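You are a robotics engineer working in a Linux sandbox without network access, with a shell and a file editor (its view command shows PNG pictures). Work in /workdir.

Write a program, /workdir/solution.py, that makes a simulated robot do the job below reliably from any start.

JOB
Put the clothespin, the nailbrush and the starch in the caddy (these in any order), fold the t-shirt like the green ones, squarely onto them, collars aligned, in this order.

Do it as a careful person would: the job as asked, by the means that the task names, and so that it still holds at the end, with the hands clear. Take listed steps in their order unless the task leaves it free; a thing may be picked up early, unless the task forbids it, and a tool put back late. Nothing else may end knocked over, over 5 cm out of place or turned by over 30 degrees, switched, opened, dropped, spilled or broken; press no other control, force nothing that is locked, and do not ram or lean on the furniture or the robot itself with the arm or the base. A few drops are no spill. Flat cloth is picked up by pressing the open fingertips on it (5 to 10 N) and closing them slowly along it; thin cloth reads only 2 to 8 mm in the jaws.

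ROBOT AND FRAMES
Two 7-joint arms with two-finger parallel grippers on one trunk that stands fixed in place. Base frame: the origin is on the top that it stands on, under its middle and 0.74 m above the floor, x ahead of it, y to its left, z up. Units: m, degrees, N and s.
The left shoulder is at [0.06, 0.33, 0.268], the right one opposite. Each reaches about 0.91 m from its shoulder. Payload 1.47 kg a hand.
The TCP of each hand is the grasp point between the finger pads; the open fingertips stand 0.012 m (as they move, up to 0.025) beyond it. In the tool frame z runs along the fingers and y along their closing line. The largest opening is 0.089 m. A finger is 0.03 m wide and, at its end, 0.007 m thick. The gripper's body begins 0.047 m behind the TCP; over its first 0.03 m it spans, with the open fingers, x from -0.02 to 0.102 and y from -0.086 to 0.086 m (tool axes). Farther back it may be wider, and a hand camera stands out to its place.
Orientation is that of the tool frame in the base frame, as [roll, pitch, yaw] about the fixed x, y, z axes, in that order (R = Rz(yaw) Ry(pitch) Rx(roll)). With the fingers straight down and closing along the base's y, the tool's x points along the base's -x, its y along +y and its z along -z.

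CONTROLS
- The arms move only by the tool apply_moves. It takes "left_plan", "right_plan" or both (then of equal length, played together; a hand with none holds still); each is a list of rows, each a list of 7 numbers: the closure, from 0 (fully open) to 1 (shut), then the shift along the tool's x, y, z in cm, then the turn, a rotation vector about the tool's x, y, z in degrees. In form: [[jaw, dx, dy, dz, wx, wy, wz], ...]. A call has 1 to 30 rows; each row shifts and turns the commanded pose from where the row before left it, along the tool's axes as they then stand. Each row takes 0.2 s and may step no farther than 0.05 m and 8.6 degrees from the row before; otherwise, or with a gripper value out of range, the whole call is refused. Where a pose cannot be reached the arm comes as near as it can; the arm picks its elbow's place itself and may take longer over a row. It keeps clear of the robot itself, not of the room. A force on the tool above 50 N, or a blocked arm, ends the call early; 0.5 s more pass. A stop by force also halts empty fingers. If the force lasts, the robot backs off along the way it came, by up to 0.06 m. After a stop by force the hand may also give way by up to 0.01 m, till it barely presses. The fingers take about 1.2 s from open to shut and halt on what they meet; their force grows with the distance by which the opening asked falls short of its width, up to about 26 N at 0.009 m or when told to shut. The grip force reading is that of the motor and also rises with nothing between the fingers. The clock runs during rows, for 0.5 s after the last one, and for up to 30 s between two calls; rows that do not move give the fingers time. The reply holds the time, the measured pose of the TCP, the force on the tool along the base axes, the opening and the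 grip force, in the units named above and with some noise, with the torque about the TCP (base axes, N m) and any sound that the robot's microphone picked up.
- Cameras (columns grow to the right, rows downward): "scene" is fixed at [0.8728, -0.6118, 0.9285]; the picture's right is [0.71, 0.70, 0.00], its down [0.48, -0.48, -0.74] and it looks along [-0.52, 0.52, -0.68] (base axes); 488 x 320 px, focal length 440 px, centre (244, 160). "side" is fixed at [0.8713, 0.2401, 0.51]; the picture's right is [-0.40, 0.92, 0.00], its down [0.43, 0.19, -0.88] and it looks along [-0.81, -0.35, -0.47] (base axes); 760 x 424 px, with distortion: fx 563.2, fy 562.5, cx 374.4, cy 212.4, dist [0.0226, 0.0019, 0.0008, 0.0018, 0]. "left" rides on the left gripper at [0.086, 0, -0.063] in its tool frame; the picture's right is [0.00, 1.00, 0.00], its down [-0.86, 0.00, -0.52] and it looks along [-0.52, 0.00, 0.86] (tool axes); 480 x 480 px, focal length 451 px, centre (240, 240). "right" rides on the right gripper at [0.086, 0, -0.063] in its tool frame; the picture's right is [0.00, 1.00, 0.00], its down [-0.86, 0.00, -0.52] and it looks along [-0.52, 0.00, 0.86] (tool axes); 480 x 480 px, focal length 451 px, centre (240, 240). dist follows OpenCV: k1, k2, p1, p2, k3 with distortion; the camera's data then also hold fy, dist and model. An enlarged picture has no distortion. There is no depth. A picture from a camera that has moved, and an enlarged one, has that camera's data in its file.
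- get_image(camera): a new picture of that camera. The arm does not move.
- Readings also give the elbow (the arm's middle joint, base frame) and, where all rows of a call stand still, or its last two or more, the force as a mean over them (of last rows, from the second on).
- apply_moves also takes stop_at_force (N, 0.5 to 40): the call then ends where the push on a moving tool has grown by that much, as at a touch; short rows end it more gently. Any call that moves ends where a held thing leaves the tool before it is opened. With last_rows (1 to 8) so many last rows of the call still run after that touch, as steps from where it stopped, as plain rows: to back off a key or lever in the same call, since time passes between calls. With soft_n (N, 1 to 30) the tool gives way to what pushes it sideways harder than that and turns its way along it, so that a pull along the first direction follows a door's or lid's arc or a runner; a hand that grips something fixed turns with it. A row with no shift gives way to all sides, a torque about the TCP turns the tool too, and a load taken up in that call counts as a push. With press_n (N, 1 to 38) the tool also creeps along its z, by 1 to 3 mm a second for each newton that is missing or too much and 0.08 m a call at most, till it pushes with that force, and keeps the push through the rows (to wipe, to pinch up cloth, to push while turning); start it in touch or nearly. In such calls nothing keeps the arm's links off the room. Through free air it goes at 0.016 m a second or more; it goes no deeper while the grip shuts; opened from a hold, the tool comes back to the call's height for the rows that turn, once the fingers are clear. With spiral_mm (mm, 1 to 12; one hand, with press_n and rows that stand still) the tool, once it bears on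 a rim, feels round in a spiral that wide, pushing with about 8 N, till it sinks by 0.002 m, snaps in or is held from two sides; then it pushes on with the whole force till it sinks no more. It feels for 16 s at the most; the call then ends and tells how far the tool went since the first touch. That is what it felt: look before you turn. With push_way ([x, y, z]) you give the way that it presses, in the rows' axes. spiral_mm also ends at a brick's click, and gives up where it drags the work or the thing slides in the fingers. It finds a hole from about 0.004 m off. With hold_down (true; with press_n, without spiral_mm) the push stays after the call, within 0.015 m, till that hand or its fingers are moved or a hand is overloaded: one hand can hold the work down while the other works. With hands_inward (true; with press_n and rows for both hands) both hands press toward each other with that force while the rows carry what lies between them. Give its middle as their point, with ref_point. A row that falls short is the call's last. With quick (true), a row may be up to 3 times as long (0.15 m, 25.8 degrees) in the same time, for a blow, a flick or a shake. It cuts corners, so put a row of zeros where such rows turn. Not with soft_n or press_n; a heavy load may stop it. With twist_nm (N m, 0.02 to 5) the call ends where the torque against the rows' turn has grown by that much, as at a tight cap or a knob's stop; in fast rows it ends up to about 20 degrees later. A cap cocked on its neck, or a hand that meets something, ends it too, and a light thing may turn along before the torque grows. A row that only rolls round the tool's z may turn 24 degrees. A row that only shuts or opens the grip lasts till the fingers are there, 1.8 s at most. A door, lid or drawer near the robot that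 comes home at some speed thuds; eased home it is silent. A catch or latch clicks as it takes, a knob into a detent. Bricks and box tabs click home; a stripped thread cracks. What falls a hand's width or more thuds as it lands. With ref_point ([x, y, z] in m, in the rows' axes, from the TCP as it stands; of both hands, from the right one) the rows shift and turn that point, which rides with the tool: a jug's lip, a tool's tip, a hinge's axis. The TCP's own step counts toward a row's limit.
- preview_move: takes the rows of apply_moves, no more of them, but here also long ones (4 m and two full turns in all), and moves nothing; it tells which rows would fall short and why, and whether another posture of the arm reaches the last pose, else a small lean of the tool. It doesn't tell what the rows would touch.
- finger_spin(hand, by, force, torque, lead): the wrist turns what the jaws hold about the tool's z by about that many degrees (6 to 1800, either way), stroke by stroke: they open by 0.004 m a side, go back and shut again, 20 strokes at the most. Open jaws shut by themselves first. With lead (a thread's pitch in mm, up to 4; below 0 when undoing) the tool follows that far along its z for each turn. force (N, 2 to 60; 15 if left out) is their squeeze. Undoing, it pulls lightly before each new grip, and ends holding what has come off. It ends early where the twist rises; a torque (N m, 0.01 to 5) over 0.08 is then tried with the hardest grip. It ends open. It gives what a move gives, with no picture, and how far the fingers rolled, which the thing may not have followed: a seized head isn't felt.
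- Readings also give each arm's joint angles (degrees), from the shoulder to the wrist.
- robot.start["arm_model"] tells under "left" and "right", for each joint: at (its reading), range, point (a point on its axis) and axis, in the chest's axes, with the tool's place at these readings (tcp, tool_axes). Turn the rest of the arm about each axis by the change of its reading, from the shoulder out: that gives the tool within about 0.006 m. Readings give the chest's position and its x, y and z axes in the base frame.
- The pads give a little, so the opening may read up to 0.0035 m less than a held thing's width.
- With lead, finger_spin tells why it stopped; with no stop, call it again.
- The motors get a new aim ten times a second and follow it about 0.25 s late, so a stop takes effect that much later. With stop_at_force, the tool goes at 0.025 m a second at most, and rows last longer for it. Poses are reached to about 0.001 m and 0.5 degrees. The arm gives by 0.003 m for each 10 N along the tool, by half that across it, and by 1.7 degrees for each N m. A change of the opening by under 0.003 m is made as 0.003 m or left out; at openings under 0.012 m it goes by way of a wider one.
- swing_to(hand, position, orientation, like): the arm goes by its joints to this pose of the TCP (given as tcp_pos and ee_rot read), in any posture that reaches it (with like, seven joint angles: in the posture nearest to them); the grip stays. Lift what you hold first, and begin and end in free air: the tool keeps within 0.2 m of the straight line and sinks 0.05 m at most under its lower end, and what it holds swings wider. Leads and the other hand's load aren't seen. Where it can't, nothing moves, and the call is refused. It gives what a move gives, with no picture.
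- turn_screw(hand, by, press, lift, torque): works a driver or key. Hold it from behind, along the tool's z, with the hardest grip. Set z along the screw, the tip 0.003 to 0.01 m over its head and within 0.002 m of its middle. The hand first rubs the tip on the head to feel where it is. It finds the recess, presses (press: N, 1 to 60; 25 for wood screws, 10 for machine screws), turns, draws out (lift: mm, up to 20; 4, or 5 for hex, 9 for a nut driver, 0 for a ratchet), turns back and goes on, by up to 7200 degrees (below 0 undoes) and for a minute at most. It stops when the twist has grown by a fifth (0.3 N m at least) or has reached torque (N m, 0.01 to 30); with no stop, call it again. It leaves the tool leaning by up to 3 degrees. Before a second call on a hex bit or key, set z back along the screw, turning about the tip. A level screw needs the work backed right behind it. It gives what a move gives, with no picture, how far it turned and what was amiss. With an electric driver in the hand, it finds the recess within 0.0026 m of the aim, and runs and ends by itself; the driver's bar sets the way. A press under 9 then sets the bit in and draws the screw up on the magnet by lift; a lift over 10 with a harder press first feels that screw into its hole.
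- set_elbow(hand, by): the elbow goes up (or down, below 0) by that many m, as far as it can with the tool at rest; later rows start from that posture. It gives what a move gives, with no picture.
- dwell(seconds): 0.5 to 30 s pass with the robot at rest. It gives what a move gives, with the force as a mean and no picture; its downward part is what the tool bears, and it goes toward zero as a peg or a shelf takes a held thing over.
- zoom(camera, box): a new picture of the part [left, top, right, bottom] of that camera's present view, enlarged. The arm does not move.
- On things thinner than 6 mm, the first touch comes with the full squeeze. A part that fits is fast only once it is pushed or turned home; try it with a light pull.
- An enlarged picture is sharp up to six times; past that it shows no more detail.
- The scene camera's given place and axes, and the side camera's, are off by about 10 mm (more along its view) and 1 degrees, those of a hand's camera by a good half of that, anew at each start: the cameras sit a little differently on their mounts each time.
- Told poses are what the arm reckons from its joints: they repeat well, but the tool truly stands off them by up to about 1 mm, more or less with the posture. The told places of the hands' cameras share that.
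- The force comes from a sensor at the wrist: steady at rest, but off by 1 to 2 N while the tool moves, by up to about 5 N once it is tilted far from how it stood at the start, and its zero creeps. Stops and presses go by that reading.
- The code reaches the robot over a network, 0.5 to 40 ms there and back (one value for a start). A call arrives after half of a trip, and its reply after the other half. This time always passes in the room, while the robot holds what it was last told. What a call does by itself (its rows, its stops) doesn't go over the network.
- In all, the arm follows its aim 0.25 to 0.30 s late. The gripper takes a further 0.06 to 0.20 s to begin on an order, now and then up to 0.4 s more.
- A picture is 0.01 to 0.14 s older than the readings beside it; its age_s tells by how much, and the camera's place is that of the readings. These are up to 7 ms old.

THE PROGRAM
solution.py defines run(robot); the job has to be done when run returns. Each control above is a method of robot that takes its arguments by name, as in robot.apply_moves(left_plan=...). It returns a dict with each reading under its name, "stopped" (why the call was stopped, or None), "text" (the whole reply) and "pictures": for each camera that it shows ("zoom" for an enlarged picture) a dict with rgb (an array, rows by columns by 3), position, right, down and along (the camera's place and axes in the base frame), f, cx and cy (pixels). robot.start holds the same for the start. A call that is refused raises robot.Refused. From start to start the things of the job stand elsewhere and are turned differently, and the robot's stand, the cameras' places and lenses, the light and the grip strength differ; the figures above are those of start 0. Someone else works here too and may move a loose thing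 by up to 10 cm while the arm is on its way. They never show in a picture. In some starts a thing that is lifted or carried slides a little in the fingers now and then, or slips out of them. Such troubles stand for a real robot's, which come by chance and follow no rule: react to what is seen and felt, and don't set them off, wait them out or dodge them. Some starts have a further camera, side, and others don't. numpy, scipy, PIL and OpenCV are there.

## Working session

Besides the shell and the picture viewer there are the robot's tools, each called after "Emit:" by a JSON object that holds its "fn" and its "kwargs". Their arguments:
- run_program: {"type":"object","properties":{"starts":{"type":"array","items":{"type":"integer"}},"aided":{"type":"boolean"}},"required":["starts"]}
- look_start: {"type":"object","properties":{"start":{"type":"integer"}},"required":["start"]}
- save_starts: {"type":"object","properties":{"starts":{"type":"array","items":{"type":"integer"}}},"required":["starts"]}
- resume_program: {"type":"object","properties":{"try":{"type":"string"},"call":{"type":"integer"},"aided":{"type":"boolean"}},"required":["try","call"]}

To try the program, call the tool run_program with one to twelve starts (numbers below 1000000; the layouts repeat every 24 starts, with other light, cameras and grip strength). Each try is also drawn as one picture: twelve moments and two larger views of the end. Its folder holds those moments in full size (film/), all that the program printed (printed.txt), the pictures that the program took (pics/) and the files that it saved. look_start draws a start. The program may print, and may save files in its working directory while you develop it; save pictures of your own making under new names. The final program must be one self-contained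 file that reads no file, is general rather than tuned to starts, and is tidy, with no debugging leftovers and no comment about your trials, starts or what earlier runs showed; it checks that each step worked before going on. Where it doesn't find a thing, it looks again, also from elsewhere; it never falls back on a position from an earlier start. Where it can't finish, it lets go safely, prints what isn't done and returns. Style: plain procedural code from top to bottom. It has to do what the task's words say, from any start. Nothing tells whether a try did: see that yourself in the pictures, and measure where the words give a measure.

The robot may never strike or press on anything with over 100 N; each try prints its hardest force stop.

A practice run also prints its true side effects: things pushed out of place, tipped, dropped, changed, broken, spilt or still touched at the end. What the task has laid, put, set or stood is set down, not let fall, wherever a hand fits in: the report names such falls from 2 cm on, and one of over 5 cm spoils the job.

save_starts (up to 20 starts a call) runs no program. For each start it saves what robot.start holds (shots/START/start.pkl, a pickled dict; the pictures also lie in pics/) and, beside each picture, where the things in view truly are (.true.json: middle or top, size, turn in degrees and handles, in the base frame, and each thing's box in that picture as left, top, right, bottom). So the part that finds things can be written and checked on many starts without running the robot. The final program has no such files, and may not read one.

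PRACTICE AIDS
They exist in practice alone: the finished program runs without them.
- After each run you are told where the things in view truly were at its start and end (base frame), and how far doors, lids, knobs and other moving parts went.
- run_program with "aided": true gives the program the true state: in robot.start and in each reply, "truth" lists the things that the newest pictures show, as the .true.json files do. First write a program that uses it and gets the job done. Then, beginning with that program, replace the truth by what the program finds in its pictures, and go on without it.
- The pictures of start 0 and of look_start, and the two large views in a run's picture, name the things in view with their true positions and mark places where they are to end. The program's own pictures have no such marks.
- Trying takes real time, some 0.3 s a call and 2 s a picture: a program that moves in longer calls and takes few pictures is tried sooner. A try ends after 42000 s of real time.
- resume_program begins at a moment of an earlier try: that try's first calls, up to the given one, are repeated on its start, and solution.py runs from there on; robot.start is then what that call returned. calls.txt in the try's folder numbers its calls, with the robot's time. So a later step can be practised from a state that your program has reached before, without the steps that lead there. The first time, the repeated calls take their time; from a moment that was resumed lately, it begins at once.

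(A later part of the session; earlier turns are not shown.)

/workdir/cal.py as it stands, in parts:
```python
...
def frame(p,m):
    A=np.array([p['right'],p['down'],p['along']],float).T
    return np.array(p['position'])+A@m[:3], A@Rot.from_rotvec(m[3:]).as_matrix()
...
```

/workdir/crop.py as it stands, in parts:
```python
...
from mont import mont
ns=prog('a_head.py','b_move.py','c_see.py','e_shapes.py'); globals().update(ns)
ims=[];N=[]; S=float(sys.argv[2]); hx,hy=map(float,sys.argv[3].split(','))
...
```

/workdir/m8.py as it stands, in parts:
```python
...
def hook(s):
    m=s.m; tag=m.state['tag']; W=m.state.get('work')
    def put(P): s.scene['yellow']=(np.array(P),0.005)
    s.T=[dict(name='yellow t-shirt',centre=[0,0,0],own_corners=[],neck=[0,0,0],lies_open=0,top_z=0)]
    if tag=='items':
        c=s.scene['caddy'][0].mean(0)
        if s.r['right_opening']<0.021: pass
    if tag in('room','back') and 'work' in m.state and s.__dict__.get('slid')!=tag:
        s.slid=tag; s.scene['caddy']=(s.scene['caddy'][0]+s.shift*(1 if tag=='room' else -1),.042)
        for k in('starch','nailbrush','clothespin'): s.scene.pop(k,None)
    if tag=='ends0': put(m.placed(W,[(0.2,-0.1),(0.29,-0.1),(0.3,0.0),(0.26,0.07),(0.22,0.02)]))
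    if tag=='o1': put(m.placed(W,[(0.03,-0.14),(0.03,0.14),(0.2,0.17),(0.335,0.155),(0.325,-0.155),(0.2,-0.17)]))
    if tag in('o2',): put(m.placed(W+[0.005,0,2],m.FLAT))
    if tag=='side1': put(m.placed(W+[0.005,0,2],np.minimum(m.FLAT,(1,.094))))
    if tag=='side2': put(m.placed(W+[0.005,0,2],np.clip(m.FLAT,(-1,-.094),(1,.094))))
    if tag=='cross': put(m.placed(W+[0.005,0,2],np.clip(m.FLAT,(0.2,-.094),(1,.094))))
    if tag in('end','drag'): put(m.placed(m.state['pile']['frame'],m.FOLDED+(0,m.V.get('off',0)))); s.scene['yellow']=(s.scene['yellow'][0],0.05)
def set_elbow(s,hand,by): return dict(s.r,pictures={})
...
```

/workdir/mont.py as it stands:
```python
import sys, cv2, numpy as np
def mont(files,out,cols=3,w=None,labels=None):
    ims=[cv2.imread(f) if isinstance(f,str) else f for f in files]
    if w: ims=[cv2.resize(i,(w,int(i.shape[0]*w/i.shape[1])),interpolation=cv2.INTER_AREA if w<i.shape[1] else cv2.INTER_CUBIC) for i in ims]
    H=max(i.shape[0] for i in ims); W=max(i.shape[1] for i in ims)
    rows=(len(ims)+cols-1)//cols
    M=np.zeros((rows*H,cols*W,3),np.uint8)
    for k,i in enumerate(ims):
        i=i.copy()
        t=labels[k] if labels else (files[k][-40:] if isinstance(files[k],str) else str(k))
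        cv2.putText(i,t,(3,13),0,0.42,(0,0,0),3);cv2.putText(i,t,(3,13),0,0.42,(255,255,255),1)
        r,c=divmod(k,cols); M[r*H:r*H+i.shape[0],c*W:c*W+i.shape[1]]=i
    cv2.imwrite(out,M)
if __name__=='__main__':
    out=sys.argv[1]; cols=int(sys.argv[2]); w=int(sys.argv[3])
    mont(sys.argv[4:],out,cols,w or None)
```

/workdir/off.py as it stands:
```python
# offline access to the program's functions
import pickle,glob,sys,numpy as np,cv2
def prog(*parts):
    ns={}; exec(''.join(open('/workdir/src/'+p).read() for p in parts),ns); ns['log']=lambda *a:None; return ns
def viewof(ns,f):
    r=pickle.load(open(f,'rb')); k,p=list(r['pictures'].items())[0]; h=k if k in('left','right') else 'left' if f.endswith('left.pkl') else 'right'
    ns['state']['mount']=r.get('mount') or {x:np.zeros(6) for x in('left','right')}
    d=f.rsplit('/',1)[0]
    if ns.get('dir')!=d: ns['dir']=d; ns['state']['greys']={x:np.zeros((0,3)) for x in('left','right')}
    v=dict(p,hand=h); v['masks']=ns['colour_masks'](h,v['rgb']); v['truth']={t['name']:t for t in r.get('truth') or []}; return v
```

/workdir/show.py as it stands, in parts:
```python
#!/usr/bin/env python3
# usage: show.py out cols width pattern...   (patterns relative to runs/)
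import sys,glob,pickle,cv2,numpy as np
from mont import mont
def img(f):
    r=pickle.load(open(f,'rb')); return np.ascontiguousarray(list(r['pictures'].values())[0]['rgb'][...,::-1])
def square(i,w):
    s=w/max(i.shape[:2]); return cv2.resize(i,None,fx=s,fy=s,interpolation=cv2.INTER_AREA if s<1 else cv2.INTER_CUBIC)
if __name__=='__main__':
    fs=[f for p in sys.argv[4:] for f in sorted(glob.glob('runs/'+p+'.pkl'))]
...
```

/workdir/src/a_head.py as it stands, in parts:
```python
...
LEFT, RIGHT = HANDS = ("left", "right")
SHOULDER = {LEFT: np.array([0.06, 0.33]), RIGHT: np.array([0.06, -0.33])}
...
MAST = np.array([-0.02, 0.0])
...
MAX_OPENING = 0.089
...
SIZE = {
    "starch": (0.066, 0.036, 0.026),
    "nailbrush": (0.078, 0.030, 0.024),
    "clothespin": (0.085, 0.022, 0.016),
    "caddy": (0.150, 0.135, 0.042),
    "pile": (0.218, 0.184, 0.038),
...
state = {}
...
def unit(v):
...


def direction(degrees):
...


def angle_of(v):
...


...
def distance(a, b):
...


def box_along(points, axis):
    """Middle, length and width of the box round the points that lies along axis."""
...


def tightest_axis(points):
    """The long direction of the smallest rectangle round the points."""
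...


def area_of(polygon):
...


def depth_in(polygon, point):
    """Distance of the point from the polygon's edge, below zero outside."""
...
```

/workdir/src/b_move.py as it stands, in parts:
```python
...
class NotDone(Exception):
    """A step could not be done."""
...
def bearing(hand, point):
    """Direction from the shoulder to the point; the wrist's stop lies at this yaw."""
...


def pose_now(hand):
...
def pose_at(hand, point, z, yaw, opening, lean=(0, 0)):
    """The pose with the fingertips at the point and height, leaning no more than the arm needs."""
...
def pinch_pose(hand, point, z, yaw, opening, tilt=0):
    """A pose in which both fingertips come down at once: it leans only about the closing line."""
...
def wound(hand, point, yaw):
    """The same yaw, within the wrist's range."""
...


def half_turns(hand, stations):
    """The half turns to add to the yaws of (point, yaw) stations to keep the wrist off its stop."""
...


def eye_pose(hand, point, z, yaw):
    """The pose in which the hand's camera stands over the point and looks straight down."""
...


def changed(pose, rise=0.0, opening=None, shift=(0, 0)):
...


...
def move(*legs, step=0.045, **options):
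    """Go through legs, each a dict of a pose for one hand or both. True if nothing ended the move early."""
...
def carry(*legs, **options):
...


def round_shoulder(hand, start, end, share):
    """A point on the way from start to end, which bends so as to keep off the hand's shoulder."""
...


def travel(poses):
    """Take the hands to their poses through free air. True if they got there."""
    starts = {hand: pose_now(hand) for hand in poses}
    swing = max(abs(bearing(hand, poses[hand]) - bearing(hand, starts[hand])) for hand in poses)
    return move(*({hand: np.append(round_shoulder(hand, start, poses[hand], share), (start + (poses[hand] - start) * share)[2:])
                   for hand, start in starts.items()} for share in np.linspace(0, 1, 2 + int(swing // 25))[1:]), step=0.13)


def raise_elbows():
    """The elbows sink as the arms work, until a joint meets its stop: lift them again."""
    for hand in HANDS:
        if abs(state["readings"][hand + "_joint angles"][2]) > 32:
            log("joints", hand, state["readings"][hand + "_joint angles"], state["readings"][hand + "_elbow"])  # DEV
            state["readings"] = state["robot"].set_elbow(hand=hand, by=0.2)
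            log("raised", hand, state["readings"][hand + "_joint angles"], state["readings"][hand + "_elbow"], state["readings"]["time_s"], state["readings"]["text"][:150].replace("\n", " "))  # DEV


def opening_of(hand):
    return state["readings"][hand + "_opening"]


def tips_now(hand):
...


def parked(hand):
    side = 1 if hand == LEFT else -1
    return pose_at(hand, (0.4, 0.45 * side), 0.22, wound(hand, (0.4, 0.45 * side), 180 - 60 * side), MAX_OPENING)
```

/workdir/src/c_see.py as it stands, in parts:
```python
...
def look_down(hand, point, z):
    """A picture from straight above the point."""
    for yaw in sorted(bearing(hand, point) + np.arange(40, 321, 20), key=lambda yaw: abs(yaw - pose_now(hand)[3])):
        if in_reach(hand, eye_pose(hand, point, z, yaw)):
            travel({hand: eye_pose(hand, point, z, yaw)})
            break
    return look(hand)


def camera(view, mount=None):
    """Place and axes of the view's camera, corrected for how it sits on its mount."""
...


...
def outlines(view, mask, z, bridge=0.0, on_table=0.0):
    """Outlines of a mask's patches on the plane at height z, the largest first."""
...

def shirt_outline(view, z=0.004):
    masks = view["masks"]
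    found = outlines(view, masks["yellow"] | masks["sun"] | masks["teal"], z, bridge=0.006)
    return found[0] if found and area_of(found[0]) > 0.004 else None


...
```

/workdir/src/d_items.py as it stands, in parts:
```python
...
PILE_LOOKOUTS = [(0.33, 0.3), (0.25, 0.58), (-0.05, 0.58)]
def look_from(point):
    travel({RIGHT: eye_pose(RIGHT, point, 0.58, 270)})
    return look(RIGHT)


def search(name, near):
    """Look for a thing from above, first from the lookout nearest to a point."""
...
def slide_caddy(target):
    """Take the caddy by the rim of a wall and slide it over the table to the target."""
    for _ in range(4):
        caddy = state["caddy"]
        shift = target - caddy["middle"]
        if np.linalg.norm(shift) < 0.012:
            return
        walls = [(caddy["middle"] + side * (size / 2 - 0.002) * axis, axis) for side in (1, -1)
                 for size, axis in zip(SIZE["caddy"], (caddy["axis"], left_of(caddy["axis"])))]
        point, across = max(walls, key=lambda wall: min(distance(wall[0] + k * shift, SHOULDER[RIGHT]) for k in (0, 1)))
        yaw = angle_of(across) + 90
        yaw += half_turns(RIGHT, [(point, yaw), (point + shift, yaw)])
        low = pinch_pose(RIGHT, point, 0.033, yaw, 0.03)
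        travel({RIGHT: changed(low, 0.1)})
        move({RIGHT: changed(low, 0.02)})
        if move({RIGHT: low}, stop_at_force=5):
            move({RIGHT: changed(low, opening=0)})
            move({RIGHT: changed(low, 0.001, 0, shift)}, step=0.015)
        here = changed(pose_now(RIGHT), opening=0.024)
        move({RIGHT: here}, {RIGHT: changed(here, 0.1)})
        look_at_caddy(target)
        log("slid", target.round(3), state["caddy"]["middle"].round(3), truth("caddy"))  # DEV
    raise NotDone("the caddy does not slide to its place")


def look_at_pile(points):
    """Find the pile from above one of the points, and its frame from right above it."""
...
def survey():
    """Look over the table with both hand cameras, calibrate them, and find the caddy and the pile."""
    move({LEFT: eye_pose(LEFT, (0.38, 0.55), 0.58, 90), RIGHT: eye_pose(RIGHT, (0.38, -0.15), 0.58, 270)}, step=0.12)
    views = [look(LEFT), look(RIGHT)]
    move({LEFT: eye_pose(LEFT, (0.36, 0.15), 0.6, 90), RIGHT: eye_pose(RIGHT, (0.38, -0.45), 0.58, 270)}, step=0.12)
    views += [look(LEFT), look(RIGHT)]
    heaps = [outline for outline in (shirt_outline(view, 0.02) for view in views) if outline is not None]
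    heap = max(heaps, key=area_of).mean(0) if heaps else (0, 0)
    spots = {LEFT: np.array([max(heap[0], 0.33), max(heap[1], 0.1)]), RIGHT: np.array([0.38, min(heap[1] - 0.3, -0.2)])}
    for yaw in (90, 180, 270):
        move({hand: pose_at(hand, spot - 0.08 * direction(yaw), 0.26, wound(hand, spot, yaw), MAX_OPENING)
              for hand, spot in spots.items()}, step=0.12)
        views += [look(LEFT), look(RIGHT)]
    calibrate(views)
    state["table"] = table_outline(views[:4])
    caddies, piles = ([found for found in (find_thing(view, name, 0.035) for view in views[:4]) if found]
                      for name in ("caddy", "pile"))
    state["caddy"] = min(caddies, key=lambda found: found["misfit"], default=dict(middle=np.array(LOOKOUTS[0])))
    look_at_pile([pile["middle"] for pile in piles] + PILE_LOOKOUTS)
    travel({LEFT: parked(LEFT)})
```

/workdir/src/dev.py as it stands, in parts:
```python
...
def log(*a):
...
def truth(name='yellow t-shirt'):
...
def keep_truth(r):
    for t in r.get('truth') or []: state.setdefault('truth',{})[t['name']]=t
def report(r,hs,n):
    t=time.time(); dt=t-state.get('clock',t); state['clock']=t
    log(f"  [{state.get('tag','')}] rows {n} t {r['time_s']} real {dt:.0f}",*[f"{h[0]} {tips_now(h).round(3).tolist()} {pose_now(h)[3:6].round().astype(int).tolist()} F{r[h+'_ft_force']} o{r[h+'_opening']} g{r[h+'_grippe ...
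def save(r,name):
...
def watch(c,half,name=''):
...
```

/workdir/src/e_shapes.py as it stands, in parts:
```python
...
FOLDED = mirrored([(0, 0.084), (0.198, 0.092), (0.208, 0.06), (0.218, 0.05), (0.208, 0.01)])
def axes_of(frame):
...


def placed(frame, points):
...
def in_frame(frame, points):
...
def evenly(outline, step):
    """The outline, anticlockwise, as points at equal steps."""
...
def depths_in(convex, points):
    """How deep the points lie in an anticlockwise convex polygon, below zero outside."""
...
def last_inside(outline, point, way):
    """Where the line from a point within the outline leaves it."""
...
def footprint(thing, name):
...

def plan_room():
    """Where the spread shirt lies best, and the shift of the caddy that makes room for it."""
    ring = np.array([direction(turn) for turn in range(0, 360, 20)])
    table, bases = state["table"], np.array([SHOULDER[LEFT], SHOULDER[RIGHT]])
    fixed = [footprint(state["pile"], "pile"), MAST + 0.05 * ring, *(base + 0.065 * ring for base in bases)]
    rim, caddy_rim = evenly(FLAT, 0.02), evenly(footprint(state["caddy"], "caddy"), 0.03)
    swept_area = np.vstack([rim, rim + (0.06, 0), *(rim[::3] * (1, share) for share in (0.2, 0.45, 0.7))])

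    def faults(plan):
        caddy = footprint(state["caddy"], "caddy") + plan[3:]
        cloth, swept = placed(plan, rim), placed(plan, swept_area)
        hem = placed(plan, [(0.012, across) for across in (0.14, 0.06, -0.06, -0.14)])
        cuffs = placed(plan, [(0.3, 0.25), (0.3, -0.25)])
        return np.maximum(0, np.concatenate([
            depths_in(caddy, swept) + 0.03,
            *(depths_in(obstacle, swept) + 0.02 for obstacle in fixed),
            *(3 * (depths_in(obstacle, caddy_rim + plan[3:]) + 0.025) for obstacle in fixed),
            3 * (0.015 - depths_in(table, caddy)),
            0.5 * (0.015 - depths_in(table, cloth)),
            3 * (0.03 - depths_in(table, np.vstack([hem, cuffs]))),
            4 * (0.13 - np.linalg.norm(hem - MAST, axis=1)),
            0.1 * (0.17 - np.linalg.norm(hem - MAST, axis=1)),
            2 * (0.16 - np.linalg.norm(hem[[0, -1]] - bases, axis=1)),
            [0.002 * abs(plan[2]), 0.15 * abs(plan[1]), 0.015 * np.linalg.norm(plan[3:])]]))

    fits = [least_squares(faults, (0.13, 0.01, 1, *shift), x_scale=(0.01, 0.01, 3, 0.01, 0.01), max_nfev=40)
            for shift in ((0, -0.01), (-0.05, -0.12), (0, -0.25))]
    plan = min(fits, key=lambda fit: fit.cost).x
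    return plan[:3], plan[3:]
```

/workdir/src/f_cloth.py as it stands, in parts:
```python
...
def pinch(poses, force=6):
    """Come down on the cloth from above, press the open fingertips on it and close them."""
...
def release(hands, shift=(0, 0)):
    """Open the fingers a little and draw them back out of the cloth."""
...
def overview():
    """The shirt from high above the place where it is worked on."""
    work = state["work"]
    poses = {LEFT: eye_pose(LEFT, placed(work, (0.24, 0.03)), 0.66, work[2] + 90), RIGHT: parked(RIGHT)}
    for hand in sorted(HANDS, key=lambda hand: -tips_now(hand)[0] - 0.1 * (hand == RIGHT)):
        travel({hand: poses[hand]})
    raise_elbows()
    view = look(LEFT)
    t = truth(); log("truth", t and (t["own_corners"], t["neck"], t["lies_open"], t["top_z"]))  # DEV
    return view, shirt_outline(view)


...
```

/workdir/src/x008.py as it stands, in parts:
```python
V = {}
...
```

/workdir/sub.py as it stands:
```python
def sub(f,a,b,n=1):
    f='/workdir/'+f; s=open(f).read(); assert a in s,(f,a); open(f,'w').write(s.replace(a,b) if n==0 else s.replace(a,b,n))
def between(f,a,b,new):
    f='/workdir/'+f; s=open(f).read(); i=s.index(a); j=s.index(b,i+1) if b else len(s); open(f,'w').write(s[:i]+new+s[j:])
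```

View /workdir/view/a.png

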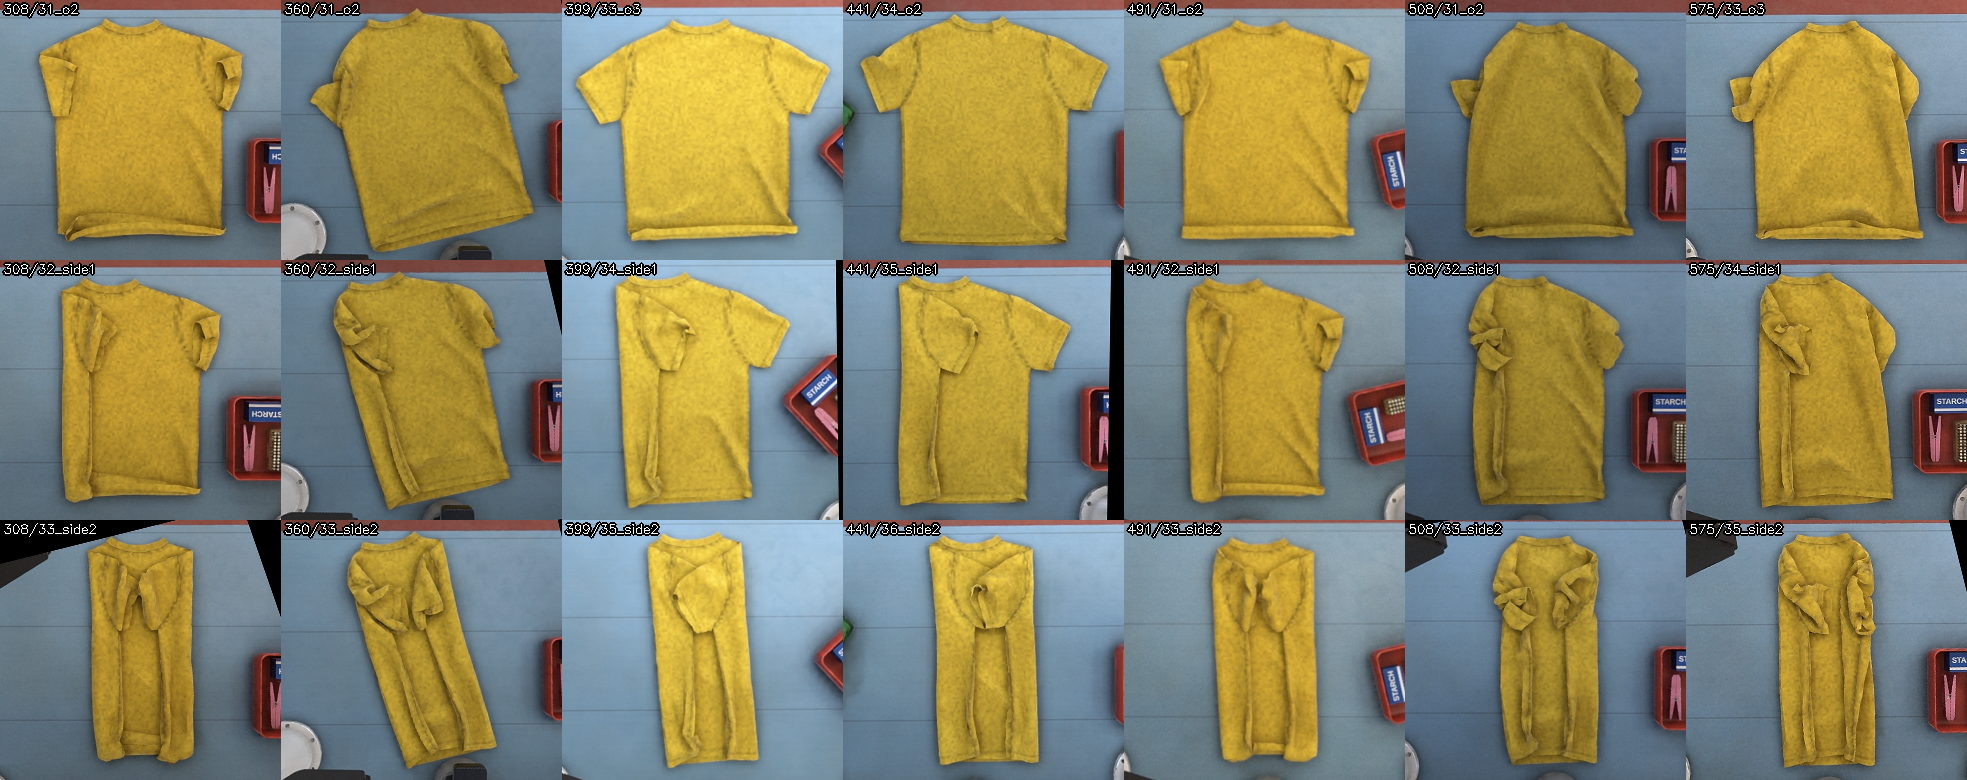

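```bash
cd /workdir && cp -r src src_009
python3 - <<'E'
from sub import *
between('src/b_move.py','def travel(poses):','def opening_of(hand):','''def straighten(hand):
    """The elbow drifts aside as the arm works, until a joint meets its stop: swing it upright again."""
    joints = state["readings"][hand + "_joint angles"]
    if abs(joints[2]) < 40 and abs(joints[4]) < 90 and joints[5] > 0:
        return
    if tips_now(hand)[2] < 0.18:
        move({hand: changed(pose_now(hand), 0.2 - tips_now(hand)[2])}, step=0.1)
    pose, readings, side = pose_now(hand), state["readings"], 1 if hand == LEFT else -1
    wrist = (pose[3] - bearing(hand, pose)) % 360 - 180
    upright = [float(angle) for angle in (-side * bearing(hand, pose), -10, 0, 110, 0, 70, side * wrist)]
    try:
        state["readings"] = state["robot"].swing_to(hand=hand, position=readings[hand + "_tcp_pos"],
                                                    orientation=readings[hand + "_ee_rot"], like=upright)
        log("swung", hand, joints, state["readings"][hand + "_joint angles"], state["readings"]["time_s"], state["readings"]["stopped"])  # DEV
    except state["robot"].Refused as refusal:
        log("refused", hand, joints, refusal)  # DEV
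        state["readings"] = state["robot"].set_elbow(hand=hand, by=0.2)


def travel(hand, pose):
    """Take the hand to the pose through free air. True if it got there."""
    for _ in range(2):
        straighten(hand)
        start = pose_now(hand)
        shares = np.linspace(0, 1, 2 + int(abs(bearing(hand, pose) - bearing(hand, start)) // 25))[1:]
        if move(*({hand: np.append(round_shoulder(hand, start, pose, share), (start + (pose - start) * share)[2:])}
                  for share in shares), step=0.13):
            return True
    return False


''')
sub('src/b_move.py','''def parked(hand):
    side = 1 if hand == LEFT else -1
    return pose_at(hand, (0.4, 0.45 * side), 0.22, wound(hand, (0.4, 0.45 * side), 180 - 60 * side), MAX_OPENING)
''','''def park(hand):
    side = 1 if hand == LEFT else -1
    travel(hand, pose_at(hand, (0.4, 0.45 * side), 0.22, 180 - 60 * side, MAX_OPENING))
''')
sub('src/c_see.py','travel({hand: eye_pose(hand, point, z, yaw)})','travel(hand, eye_pose(hand, point, z, yaw))')
sub('src/d_items.py','travel({RIGHT: eye_pose(RIGHT, point, 0.58, 270)})','travel(RIGHT, eye_pose(RIGHT, point, 0.58, 270))')
sub('src/d_items.py','            raise_elbows()\n','')
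sub('src/d_items.py','travel({RIGHT: changed(low, 0.1)})','travel(RIGHT, changed(low, 0.1))')
sub('src/d_items.py','travel({LEFT: parked(LEFT)})','park(LEFT)')
sub('src/e_shapes.py','''            depths_in(caddy, swept) + 0.03,
''','''            depths_in(caddy, swept) + 0.03,
            0.1 * (depths_in(caddy, swept) + 0.075),
''')
E
cat > src/g_pile.py <<'E'
# ---------------------------------------------------------------- onto the pile

PILE_TOP = 0.042
PUSH_JAWS = 0.07


def follow_pile(near, covered):
    """Find the pile again close to a point, with the shirt on it or without. Gives the view."""
    view = look_down(LEFT, near, 0.5)
    mask = view["masks"]["pile"] | (shirt_mask(view) if covered else 0)
    patches = [patch for patch in outlines(view, mask, SIZE["pile"][2], bridge=0.016) if area_of(patch) > 0.025]
    if not patches:
        look_at_pile(PILE_LOOKOUTS)
        return view
    outline, before = min(patches, key=lambda patch: distance(patch.mean(0), near)), state["pile"]["frame"][2]
    angle = before + (angle_of(tightest_axis(outline)) - before + 45) % 90 - 45
    middle = box_along(outline, direction(angle))[0]
    state["pile"] = dict(middle=middle, axis=direction(angle), frame=np.append(middle - 0.109 * direction(angle), angle))
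    log("pile now", middle.round(3), round(angle, 1), "aim", np.round(near, 3), state.get("greens"))  # DEV
    return view


def push_poses(pile, normal, slant, length):
    """The left hand's poses as it pushes a side of the pile with both fingertips, or None if it cannot."""
    way = direction(pile["frame"][2] + normal + slant)
    touch = pile["middle"] - way * (SIZE["pile"][normal // 90 % 2] / 2 + 0.016) / np.cos(np.radians(slant))
    points, yaw = touch + np.linspace(-0.03, length, 5)[:, None] * way, pile["frame"][2] + normal
    turns = half_turns(LEFT, [(point, yaw) for point in points])
    try:
        poses = [pinch_pose(LEFT, point, -0.002, yaw + turns, PUSH_JAWS, -18 if turns % 360 else 18) for point in points]
    except NotDone:
        return None
    return poses if all(pose[3] == yaw + turns for pose in poses) else None


def best_push(pile, target, obstacles):
    """The straight push that brings the pile nearest to the target: the hand's poses and the pile's shift."""
    rim = evenly(footprint(pile, "pile"), 0.01)

    def crowding(shift):
        return max(0.06 - depth_in(state["table"], pile["middle"] + shift),
                   *(depths_in(obstacle, rim + shift).max() + 0.02 for obstacle in obstacles))

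    pushes, allowed = [], max(0.0, crowding(np.zeros(2))) + 0.002
    for normal, slant in itertools.product((0, 90, 180, 270), (0, -8, 8, -16, 16)):
        way = direction(pile["frame"][2] + normal + slant)
        free = list(itertools.takewhile(lambda length: crowding(length * way) < allowed,
                                        np.arange(0.005, (target - pile["middle"]) @ way, 0.005)))
        pushes += [(distance(pile["middle"] + length * way, target) + 0.0005 * abs(slant), normal, slant, length)
                   for length in free[::-6]]
    for _, normal, slant, length in sorted(pushes):
        poses = push_poses(pile, normal, slant, length)
        if poses:
            log("push", normal, slant, round(length, 3))  # DEV
            return poses, length * direction(pile["frame"][2] + normal + slant)
    raise NotDone("there is no way to push the pile")


def push_pile(target, bundle=None):
    """Slide the pile over the table to the target, past the folded shirt or else with the shirt on it."""
    obstacles = robot_footprints() + ([] if bundle is None else [bundle])
    for _ in range(6):
        pile = state["pile"]
        if distance(pile["middle"], target) < 0.022:
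            return
        poses, shift = best_push(pile, target, obstacles)
        if travel(LEFT, changed(poses[0], 0.13)):
            move({LEFT: changed(poses[0], 0.05)})
            if move({LEFT: poses[0]}, stop_at_force=6):
                move(*({LEFT: pose} for pose in poses[1:]), step=0.02)
            back = changed(pose_now(LEFT), 0.004, shift=-0.02 * unit(shift))
            move({LEFT: back}, {LEFT: changed(back, 0.14)})
        follow_pile(pile["middle"] + shift, covered=bundle is None)
    if distance(state["pile"]["middle"], target) > 0.04:
        raise NotDone("the pile does not slide to its place")


def spine_poses(frame, z, half, lean=0):
    """Poses of both shut hands close together across a frame, leaning apart."""
    return {hand: pose_at(hand, placed(frame, (0, side * half)), z, frame[2] + 270, 0, (-lean, -tilt) @ axes_of(frame))
            for hand, side, tilt in zip(HANDS, (1, -1), SPINE_TILTS)}


SPINE_TILTS = (8, -12)


def lay_on_pile(outline, heading, on_pile, correction=(0, 0)):
    """Hang the folded shirt from its spine and lay it on the pile like a page, so that its front comes up."""
    pile, inward = state["pile"]["frame"], direction(heading + 180 * on_pile)
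    middle, length, width = box_along(outline, inward)
    half, base = min(width, 0.2) / 2 - 0.02, PILE_TOP * on_pile
    points = [last_inside(outline, middle + side * half * direction(heading + 90), -inward) + V["inset"] * inward
              for side in (1, -1)]
    pinch({hand: pinch_pose(hand, point, base + 0.014 + 0.006 * on_pile, heading + 270, V["jaws"], tilt)
           for hand, point, tilt in zip(HANDS, points, SPINE_TILTS)}, force=V["force"])
    hang = length - V["gather"]
    end = 0.109 + length / 2 - hang + correction[0]

    def over_pile(along):
        return np.append(placed(pile, (end + along, correction[1])), pile[2] % 360 - 180)

    taken, above, height = np.append(np.mean(points, axis=0), heading), over_pile(hang + V["over"]), PILE_TOP + hang + 0.04
    lifted = taken + np.append(0.1 * inward, 0)
    carry(spine_poses(taken + (lifted - taken) * 0.25, base + 0.08, half),
          *(spine_poses(lifted + (above - lifted) * share, height, half) for share in (0, 0.25, 0.5, 0.75, 1)))
    watch([*above[:2], 0.17], 0.2, "over")  # DEV
    carry(*(spine_poses(over_pile(along * (hang + V["over"])), PILE_TOP + 0.016 + rise * hang, half, lean * V["tilt"])
            for along, rise, lean in ((0.96, 0.85, 0.1), (0.72, 0.62, 0.4), (0.36, 0.32, 0.7), (0.11, 0.1, 0.9), (0, 0, 1))),
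          step=0.03)
    watch([*state["pile"]["middle"], 0.06], 0.17, "down")  # DEV
    release(HANDS)
    park(RIGHT)


def misfit_on_pile():
    """The shirt's outline, and how far its four edges lie beyond the pile's: spine, right, collar and left."""
    outline = shirt_outline(look_down(LEFT, state["pile"]["middle"], 0.5), PILE_TOP + 0.008)
    local = in_frame(state["pile"]["frame"], outline)
    beyond = np.append(FOLDED.min(0) - local.min(0), local.max(0) - FOLDED.max(0))
    log("result", beyond.round(3), "fill", round(area_of(outline) / np.prod(np.ptp(local, axis=0)), 3), "turn", round((angle_of(tightest_axis(outline)) - state["pile"]["frame"][2] + 45) % 90 - 45, 1), truth(), state.get("greens"))  # DEV
    watch([*state["pile"]["middle"], 0.04], 0.17, "res")  # DEV
    return outline, beyond

E
python3 - <<'E'
from sub import *
sub('src/c_see.py','''def shirt_outline(view, z=0.004):
    masks = view["masks"]
    found = outlines(view, masks["yellow"] | masks["sun"] | masks["teal"], z, bridge=0.006)
''','''def shirt_mask(view):
    return view["masks"]["yellow"] | view["masks"]["sun"] | view["masks"]["teal"]


def shirt_outline(view, z=0.004):
    found = outlines(view, shirt_mask(view), z, bridge=0.006)
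''')
sub('src/e_shapes.py','''def plan_room():
    """Where the spread shirt lies best, and the shift of the caddy that makes room for it."""
    ring = np.array([direction(turn) for turn in range(0, 360, 20)])
    table, bases = state["table"], np.array([SHOULDER[LEFT], SHOULDER[RIGHT]])
    fixed = [footprint(state["pile"], "pile"), MAST + 0.05 * ring, *(base + 0.065 * ring for base in bases)]
''','''def robot_footprints():
    ring = np.array([direction(turn) for turn in range(0, 360, 20)])
    return [MAST + 0.05 * ring, *(base + 0.065 * ring for base in SHOULDER.values())]


def plan_room():
    """Where the spread shirt lies best, and the shift of the caddy that makes room for it."""
    table, bases = state["table"], np.array([SHOULDER[LEFT], SHOULDER[RIGHT]])
    fixed = [footprint(state["pile"], "pile"), *robot_footprints()]
''')
sub('src/dev.py','''    for t in r.get('truth') or []: state.setdefault('truth',{})[t['name']]=t
''','''    for t in r.get('truth') or []: state.setdefault('truth',{})[t['name']]=t
    g=[(t['centre'],t['yaw']) for t in r.get('truth') or [] if 'green' in t['name']]
    if g: state['greens']=g
''')
E
grep -n "PILE_TOP" src/*.py | cut -c1-80
```

```text
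src/f_cloth.py:5:PILE_TOP = 0.042
src/f_cloth.py:200:    height, lifted = PILE_TOP + LAYING[0][1], point + 0.12 * 
src/f_cloth.py:205:    carry(*({LEFT: pose_at(LEFT, placed(pile, (along, 0)), PI
src/g_pile.py:3:PILE_TOP = 0.042
src/g_pile.py:91:    half, base = min(width, 0.2) / 2 - 0.02, PILE_TOP * on_pile
src/g_pile.py:102:    taken, above, height = np.append(np.mean(points, axis=0), 
src/g_pile.py:107:    carry(*(spine_poses(over_pile(along * (hang + V["over"])),
src/g_pile.py:117:    outline = shirt_outline(look_down(LEFT, state["pile"]["mid
src/x008.py:10:            legs = [poses(np.append(placed(pile, (along, off)), p
src/x008.py:17:    H = PILE_TOP + LAYING[0][1]
src/x008.py:24:    pile = state["pile"]["frame"]; o = shirt_outline(look_down(LE
src/x008.py:33:    pinch({LEFT: pinch_pose(LEFT, p, (PILE_TOP if on else 0) + 0.
src/x008.py:34:    carry({LEFT: pose_at(LEFT, p + (0.2 * shift if on else 0), PI
```

```bash
cd /workdir && cat > ttail.py <<'E'
from off import *
from mont import mont
import re
ns=prog('a_head.py','b_move.py','c_see.py','e_shapes.py'); globals().update(ns)
ims=[];N=[];S=900
for f in [f for p in sys.argv[1:] for f in sorted(glob.glob('runs/'+p+'.pkl'))]:
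    d=f.rsplit('/',1)[0]
    for g in sorted(glob.glob(d+'/0[1-4]_*left.pkl')): viewof(ns,g)
    v=viewof(ns,f); o=shirt_outline(v)
    work=np.array(re.search(r'room \[(.*?)\]',open(d+'/log.txt').read()).group(1).split(),float)
    top,low=placed(work,[(0.26,0.13),(0.245,-0.13)]); way=unit(top-low)
    m=placed(work,(0.25,0.02)); X,Y=np.arange(.15,-.15,-1/S),np.arange(.17,-.17,-1/S)
    G=m+np.dstack(np.meshgrid(X,Y,indexing='ij')).reshape(-1,2); c,ax=camera(v); r=(np.c_[G,np.full(len(G),.006)]-c)@ax; px=np.float32(r[:,:2]/r[:,2:]*v['f']+239.5).reshape(len(X),len(Y),2)
    im=cv2.remap(v['rgb'],px,None,cv2.INTER_CUBIC)[...,::-1].copy()
    P=lambda p:(int((m[1]+.17-p[1])*S),int((m[0]+.15-p[0])*S))
    t=v['truth'].get('yellow t-shirt')
    for k,p in enumerate(t['own_corners'] if t else []): cv2.putText(im,'rlLR'[k],P(p),0,.5,(255,0,255),2)
    if o is not None:
        o=o[(o-low)@way>0]
        if len(o):
            cv2.circle(im,P(o[np.argmax(np.linalg.norm(o-(low-0.1*way),axis=1))]),5,(255,255,255),1)
            cv2.circle(im,P(o[np.argmax(o@(way+0.6*direction(work[2])))]),8,(0,0,255),2)
    ims.append(im); N.append(f.split('start')[1][:-9])
mont(ims,'view/a.png',6,None,N)
E
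python3 ttail.py '009_start*/*_ends*_left'; for s in 308 314 348 360 399 441 478 491 508 575; do echo $s $(grep -E "^  \[ends" runs/009_start$s/log.txt | grep -E "rows 3 .* r \[[^]]*0.00[0-9]\]" | grep -v " l \[" | sed -E 's/.*(ends.)\].* r \[[^]]*\] \[([0-9-]+).*/\1:\2/' | uniq); done
```

```text
308 ends0:307
314 ends0:163 ends1:338 ends2:307
348 ends0:149 ends1:239 ends2:336
360 ends0:308
399 ends0:145 ends1:154
441 ends0:293
478 ends0:153 ends2:237
491 ends0:320
508 ends0:161
575 ends0:305 ends1:209
```

View /workdir/view/a.png

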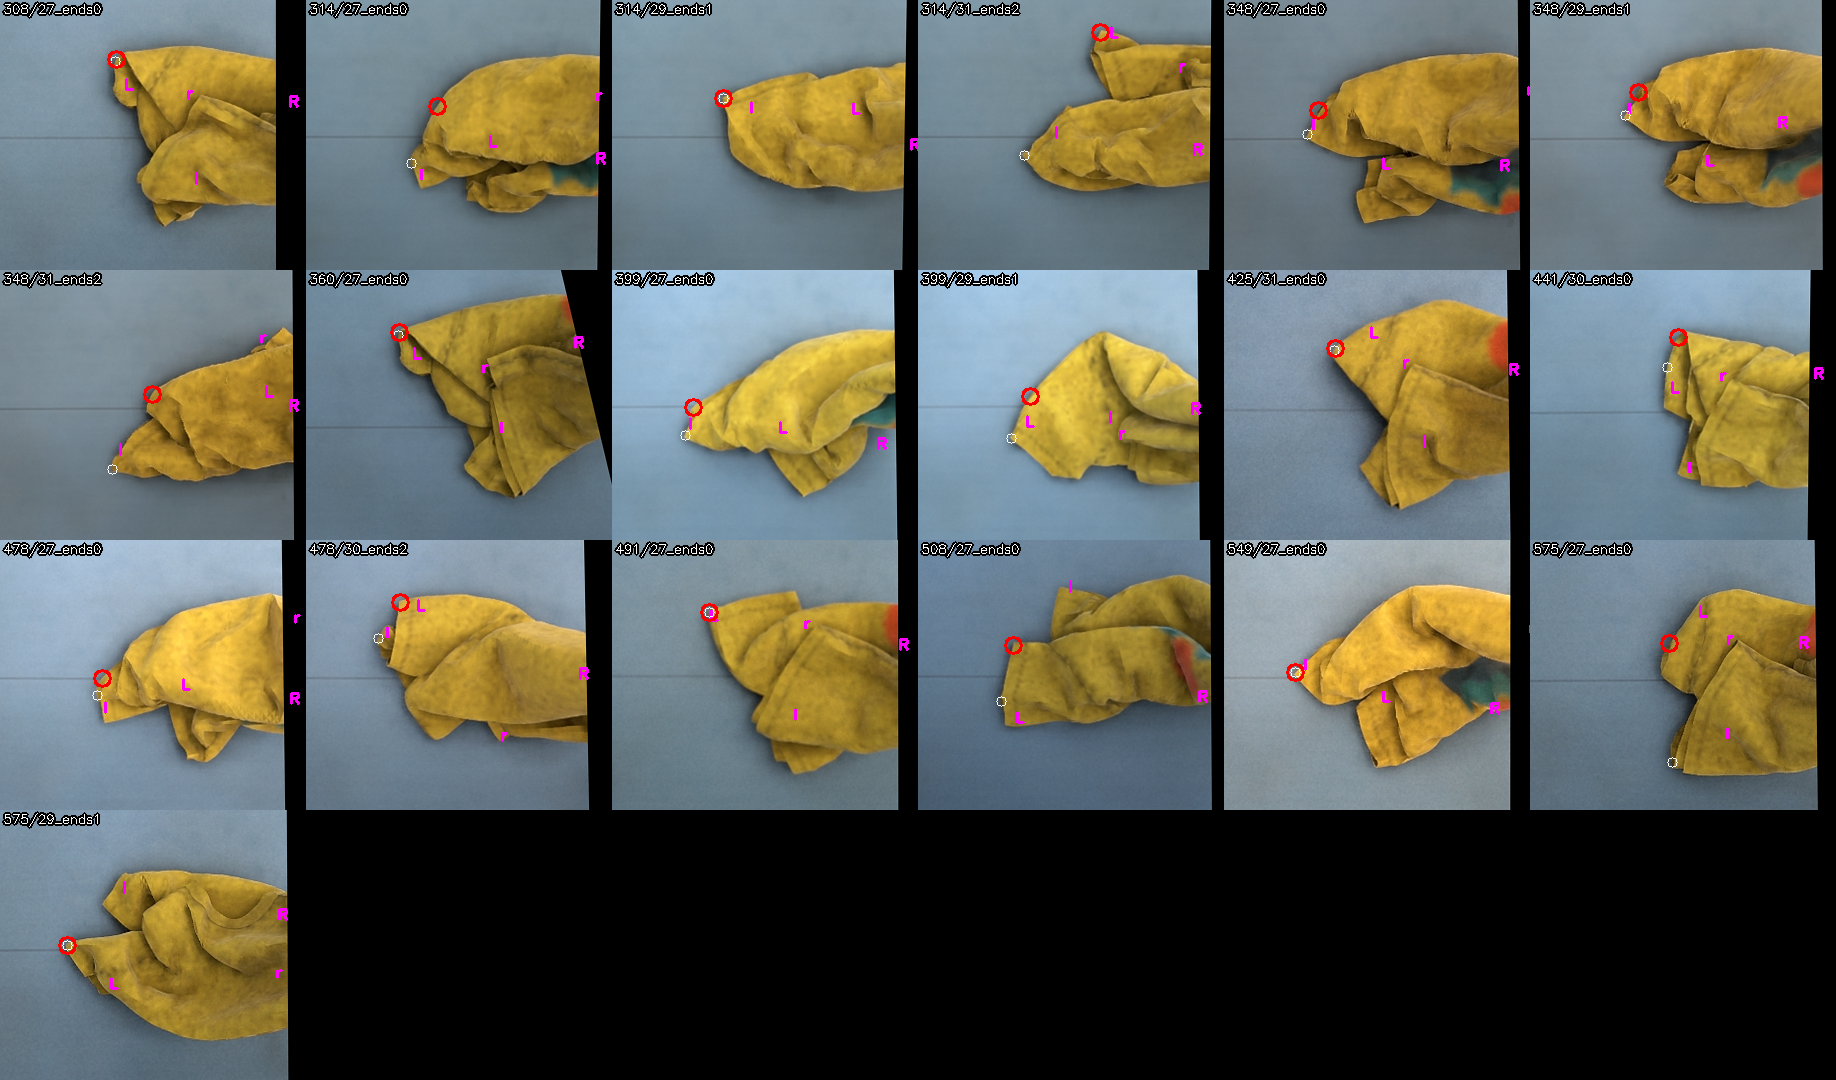

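```bash
cd /workdir && python3 - <<'E'
from sub import *
sub('ttail.py','''            cv2.circle(im,P(o[np.argmax(o@(way+0.6*direction(work[2])))]),8,(0,0,255),2)''','''            pr=[p for c in ('teal','sun') for p in outlines(v,v['masks'][c],0.004) if depth_in(shirt_outline(v),p.mean(0))>-0.005]
            off=None
            if pr:
                A=np.array([area_of(p) for p in pr]); c=np.average([p.mean(0) for p in pr],0,A); full=shirt_outline(v); e=evenly(full,0.002); b=e[np.abs((e-c)@way)<0.004]@direction(work[2])
                off=c@direction(work[2])-(b.min()+b.max())/2; print(f.split('start')[1],A.sum().round(4),round(off,3),round((c-low)@way,3))
            cv2.circle(im,P(o[np.argmax(o@(way+(-1.3 if off is not None and off<-0.01 else 0.6)*direction(work[2])))]),8,(0,0,255),2)''')
E
python3 ttail.py '009_start*/*_ends*_left'; ./show.py b 7 270 '009_start*/*_ends*_left'
```

```text
314/27_ends0_left.pkl 0.0006 -0.049 0.01
348/27_ends0_left.pkl 0.0011 -0.063 0.02
348/29_ends1_left.pkl 0.0006 -0.061 0.004
360/27_ends0_left.pkl 0.0002 0.067 0.013
399/27_ends0_left.pkl 0.0006 -0.038 0.019
425/31_ends0_left.pkl 0.0009 0.054 0.015
491/27_ends0_left.pkl 0.0005 0.057 0.011
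508/27_ends0_left.pkl 0.0005 -0.021 0.028
549/27_ends0_left.pkl 0.0009 -0.04 0.027
575/27_ends0_left.pkl 0.0004 0.059 0.01
19
```

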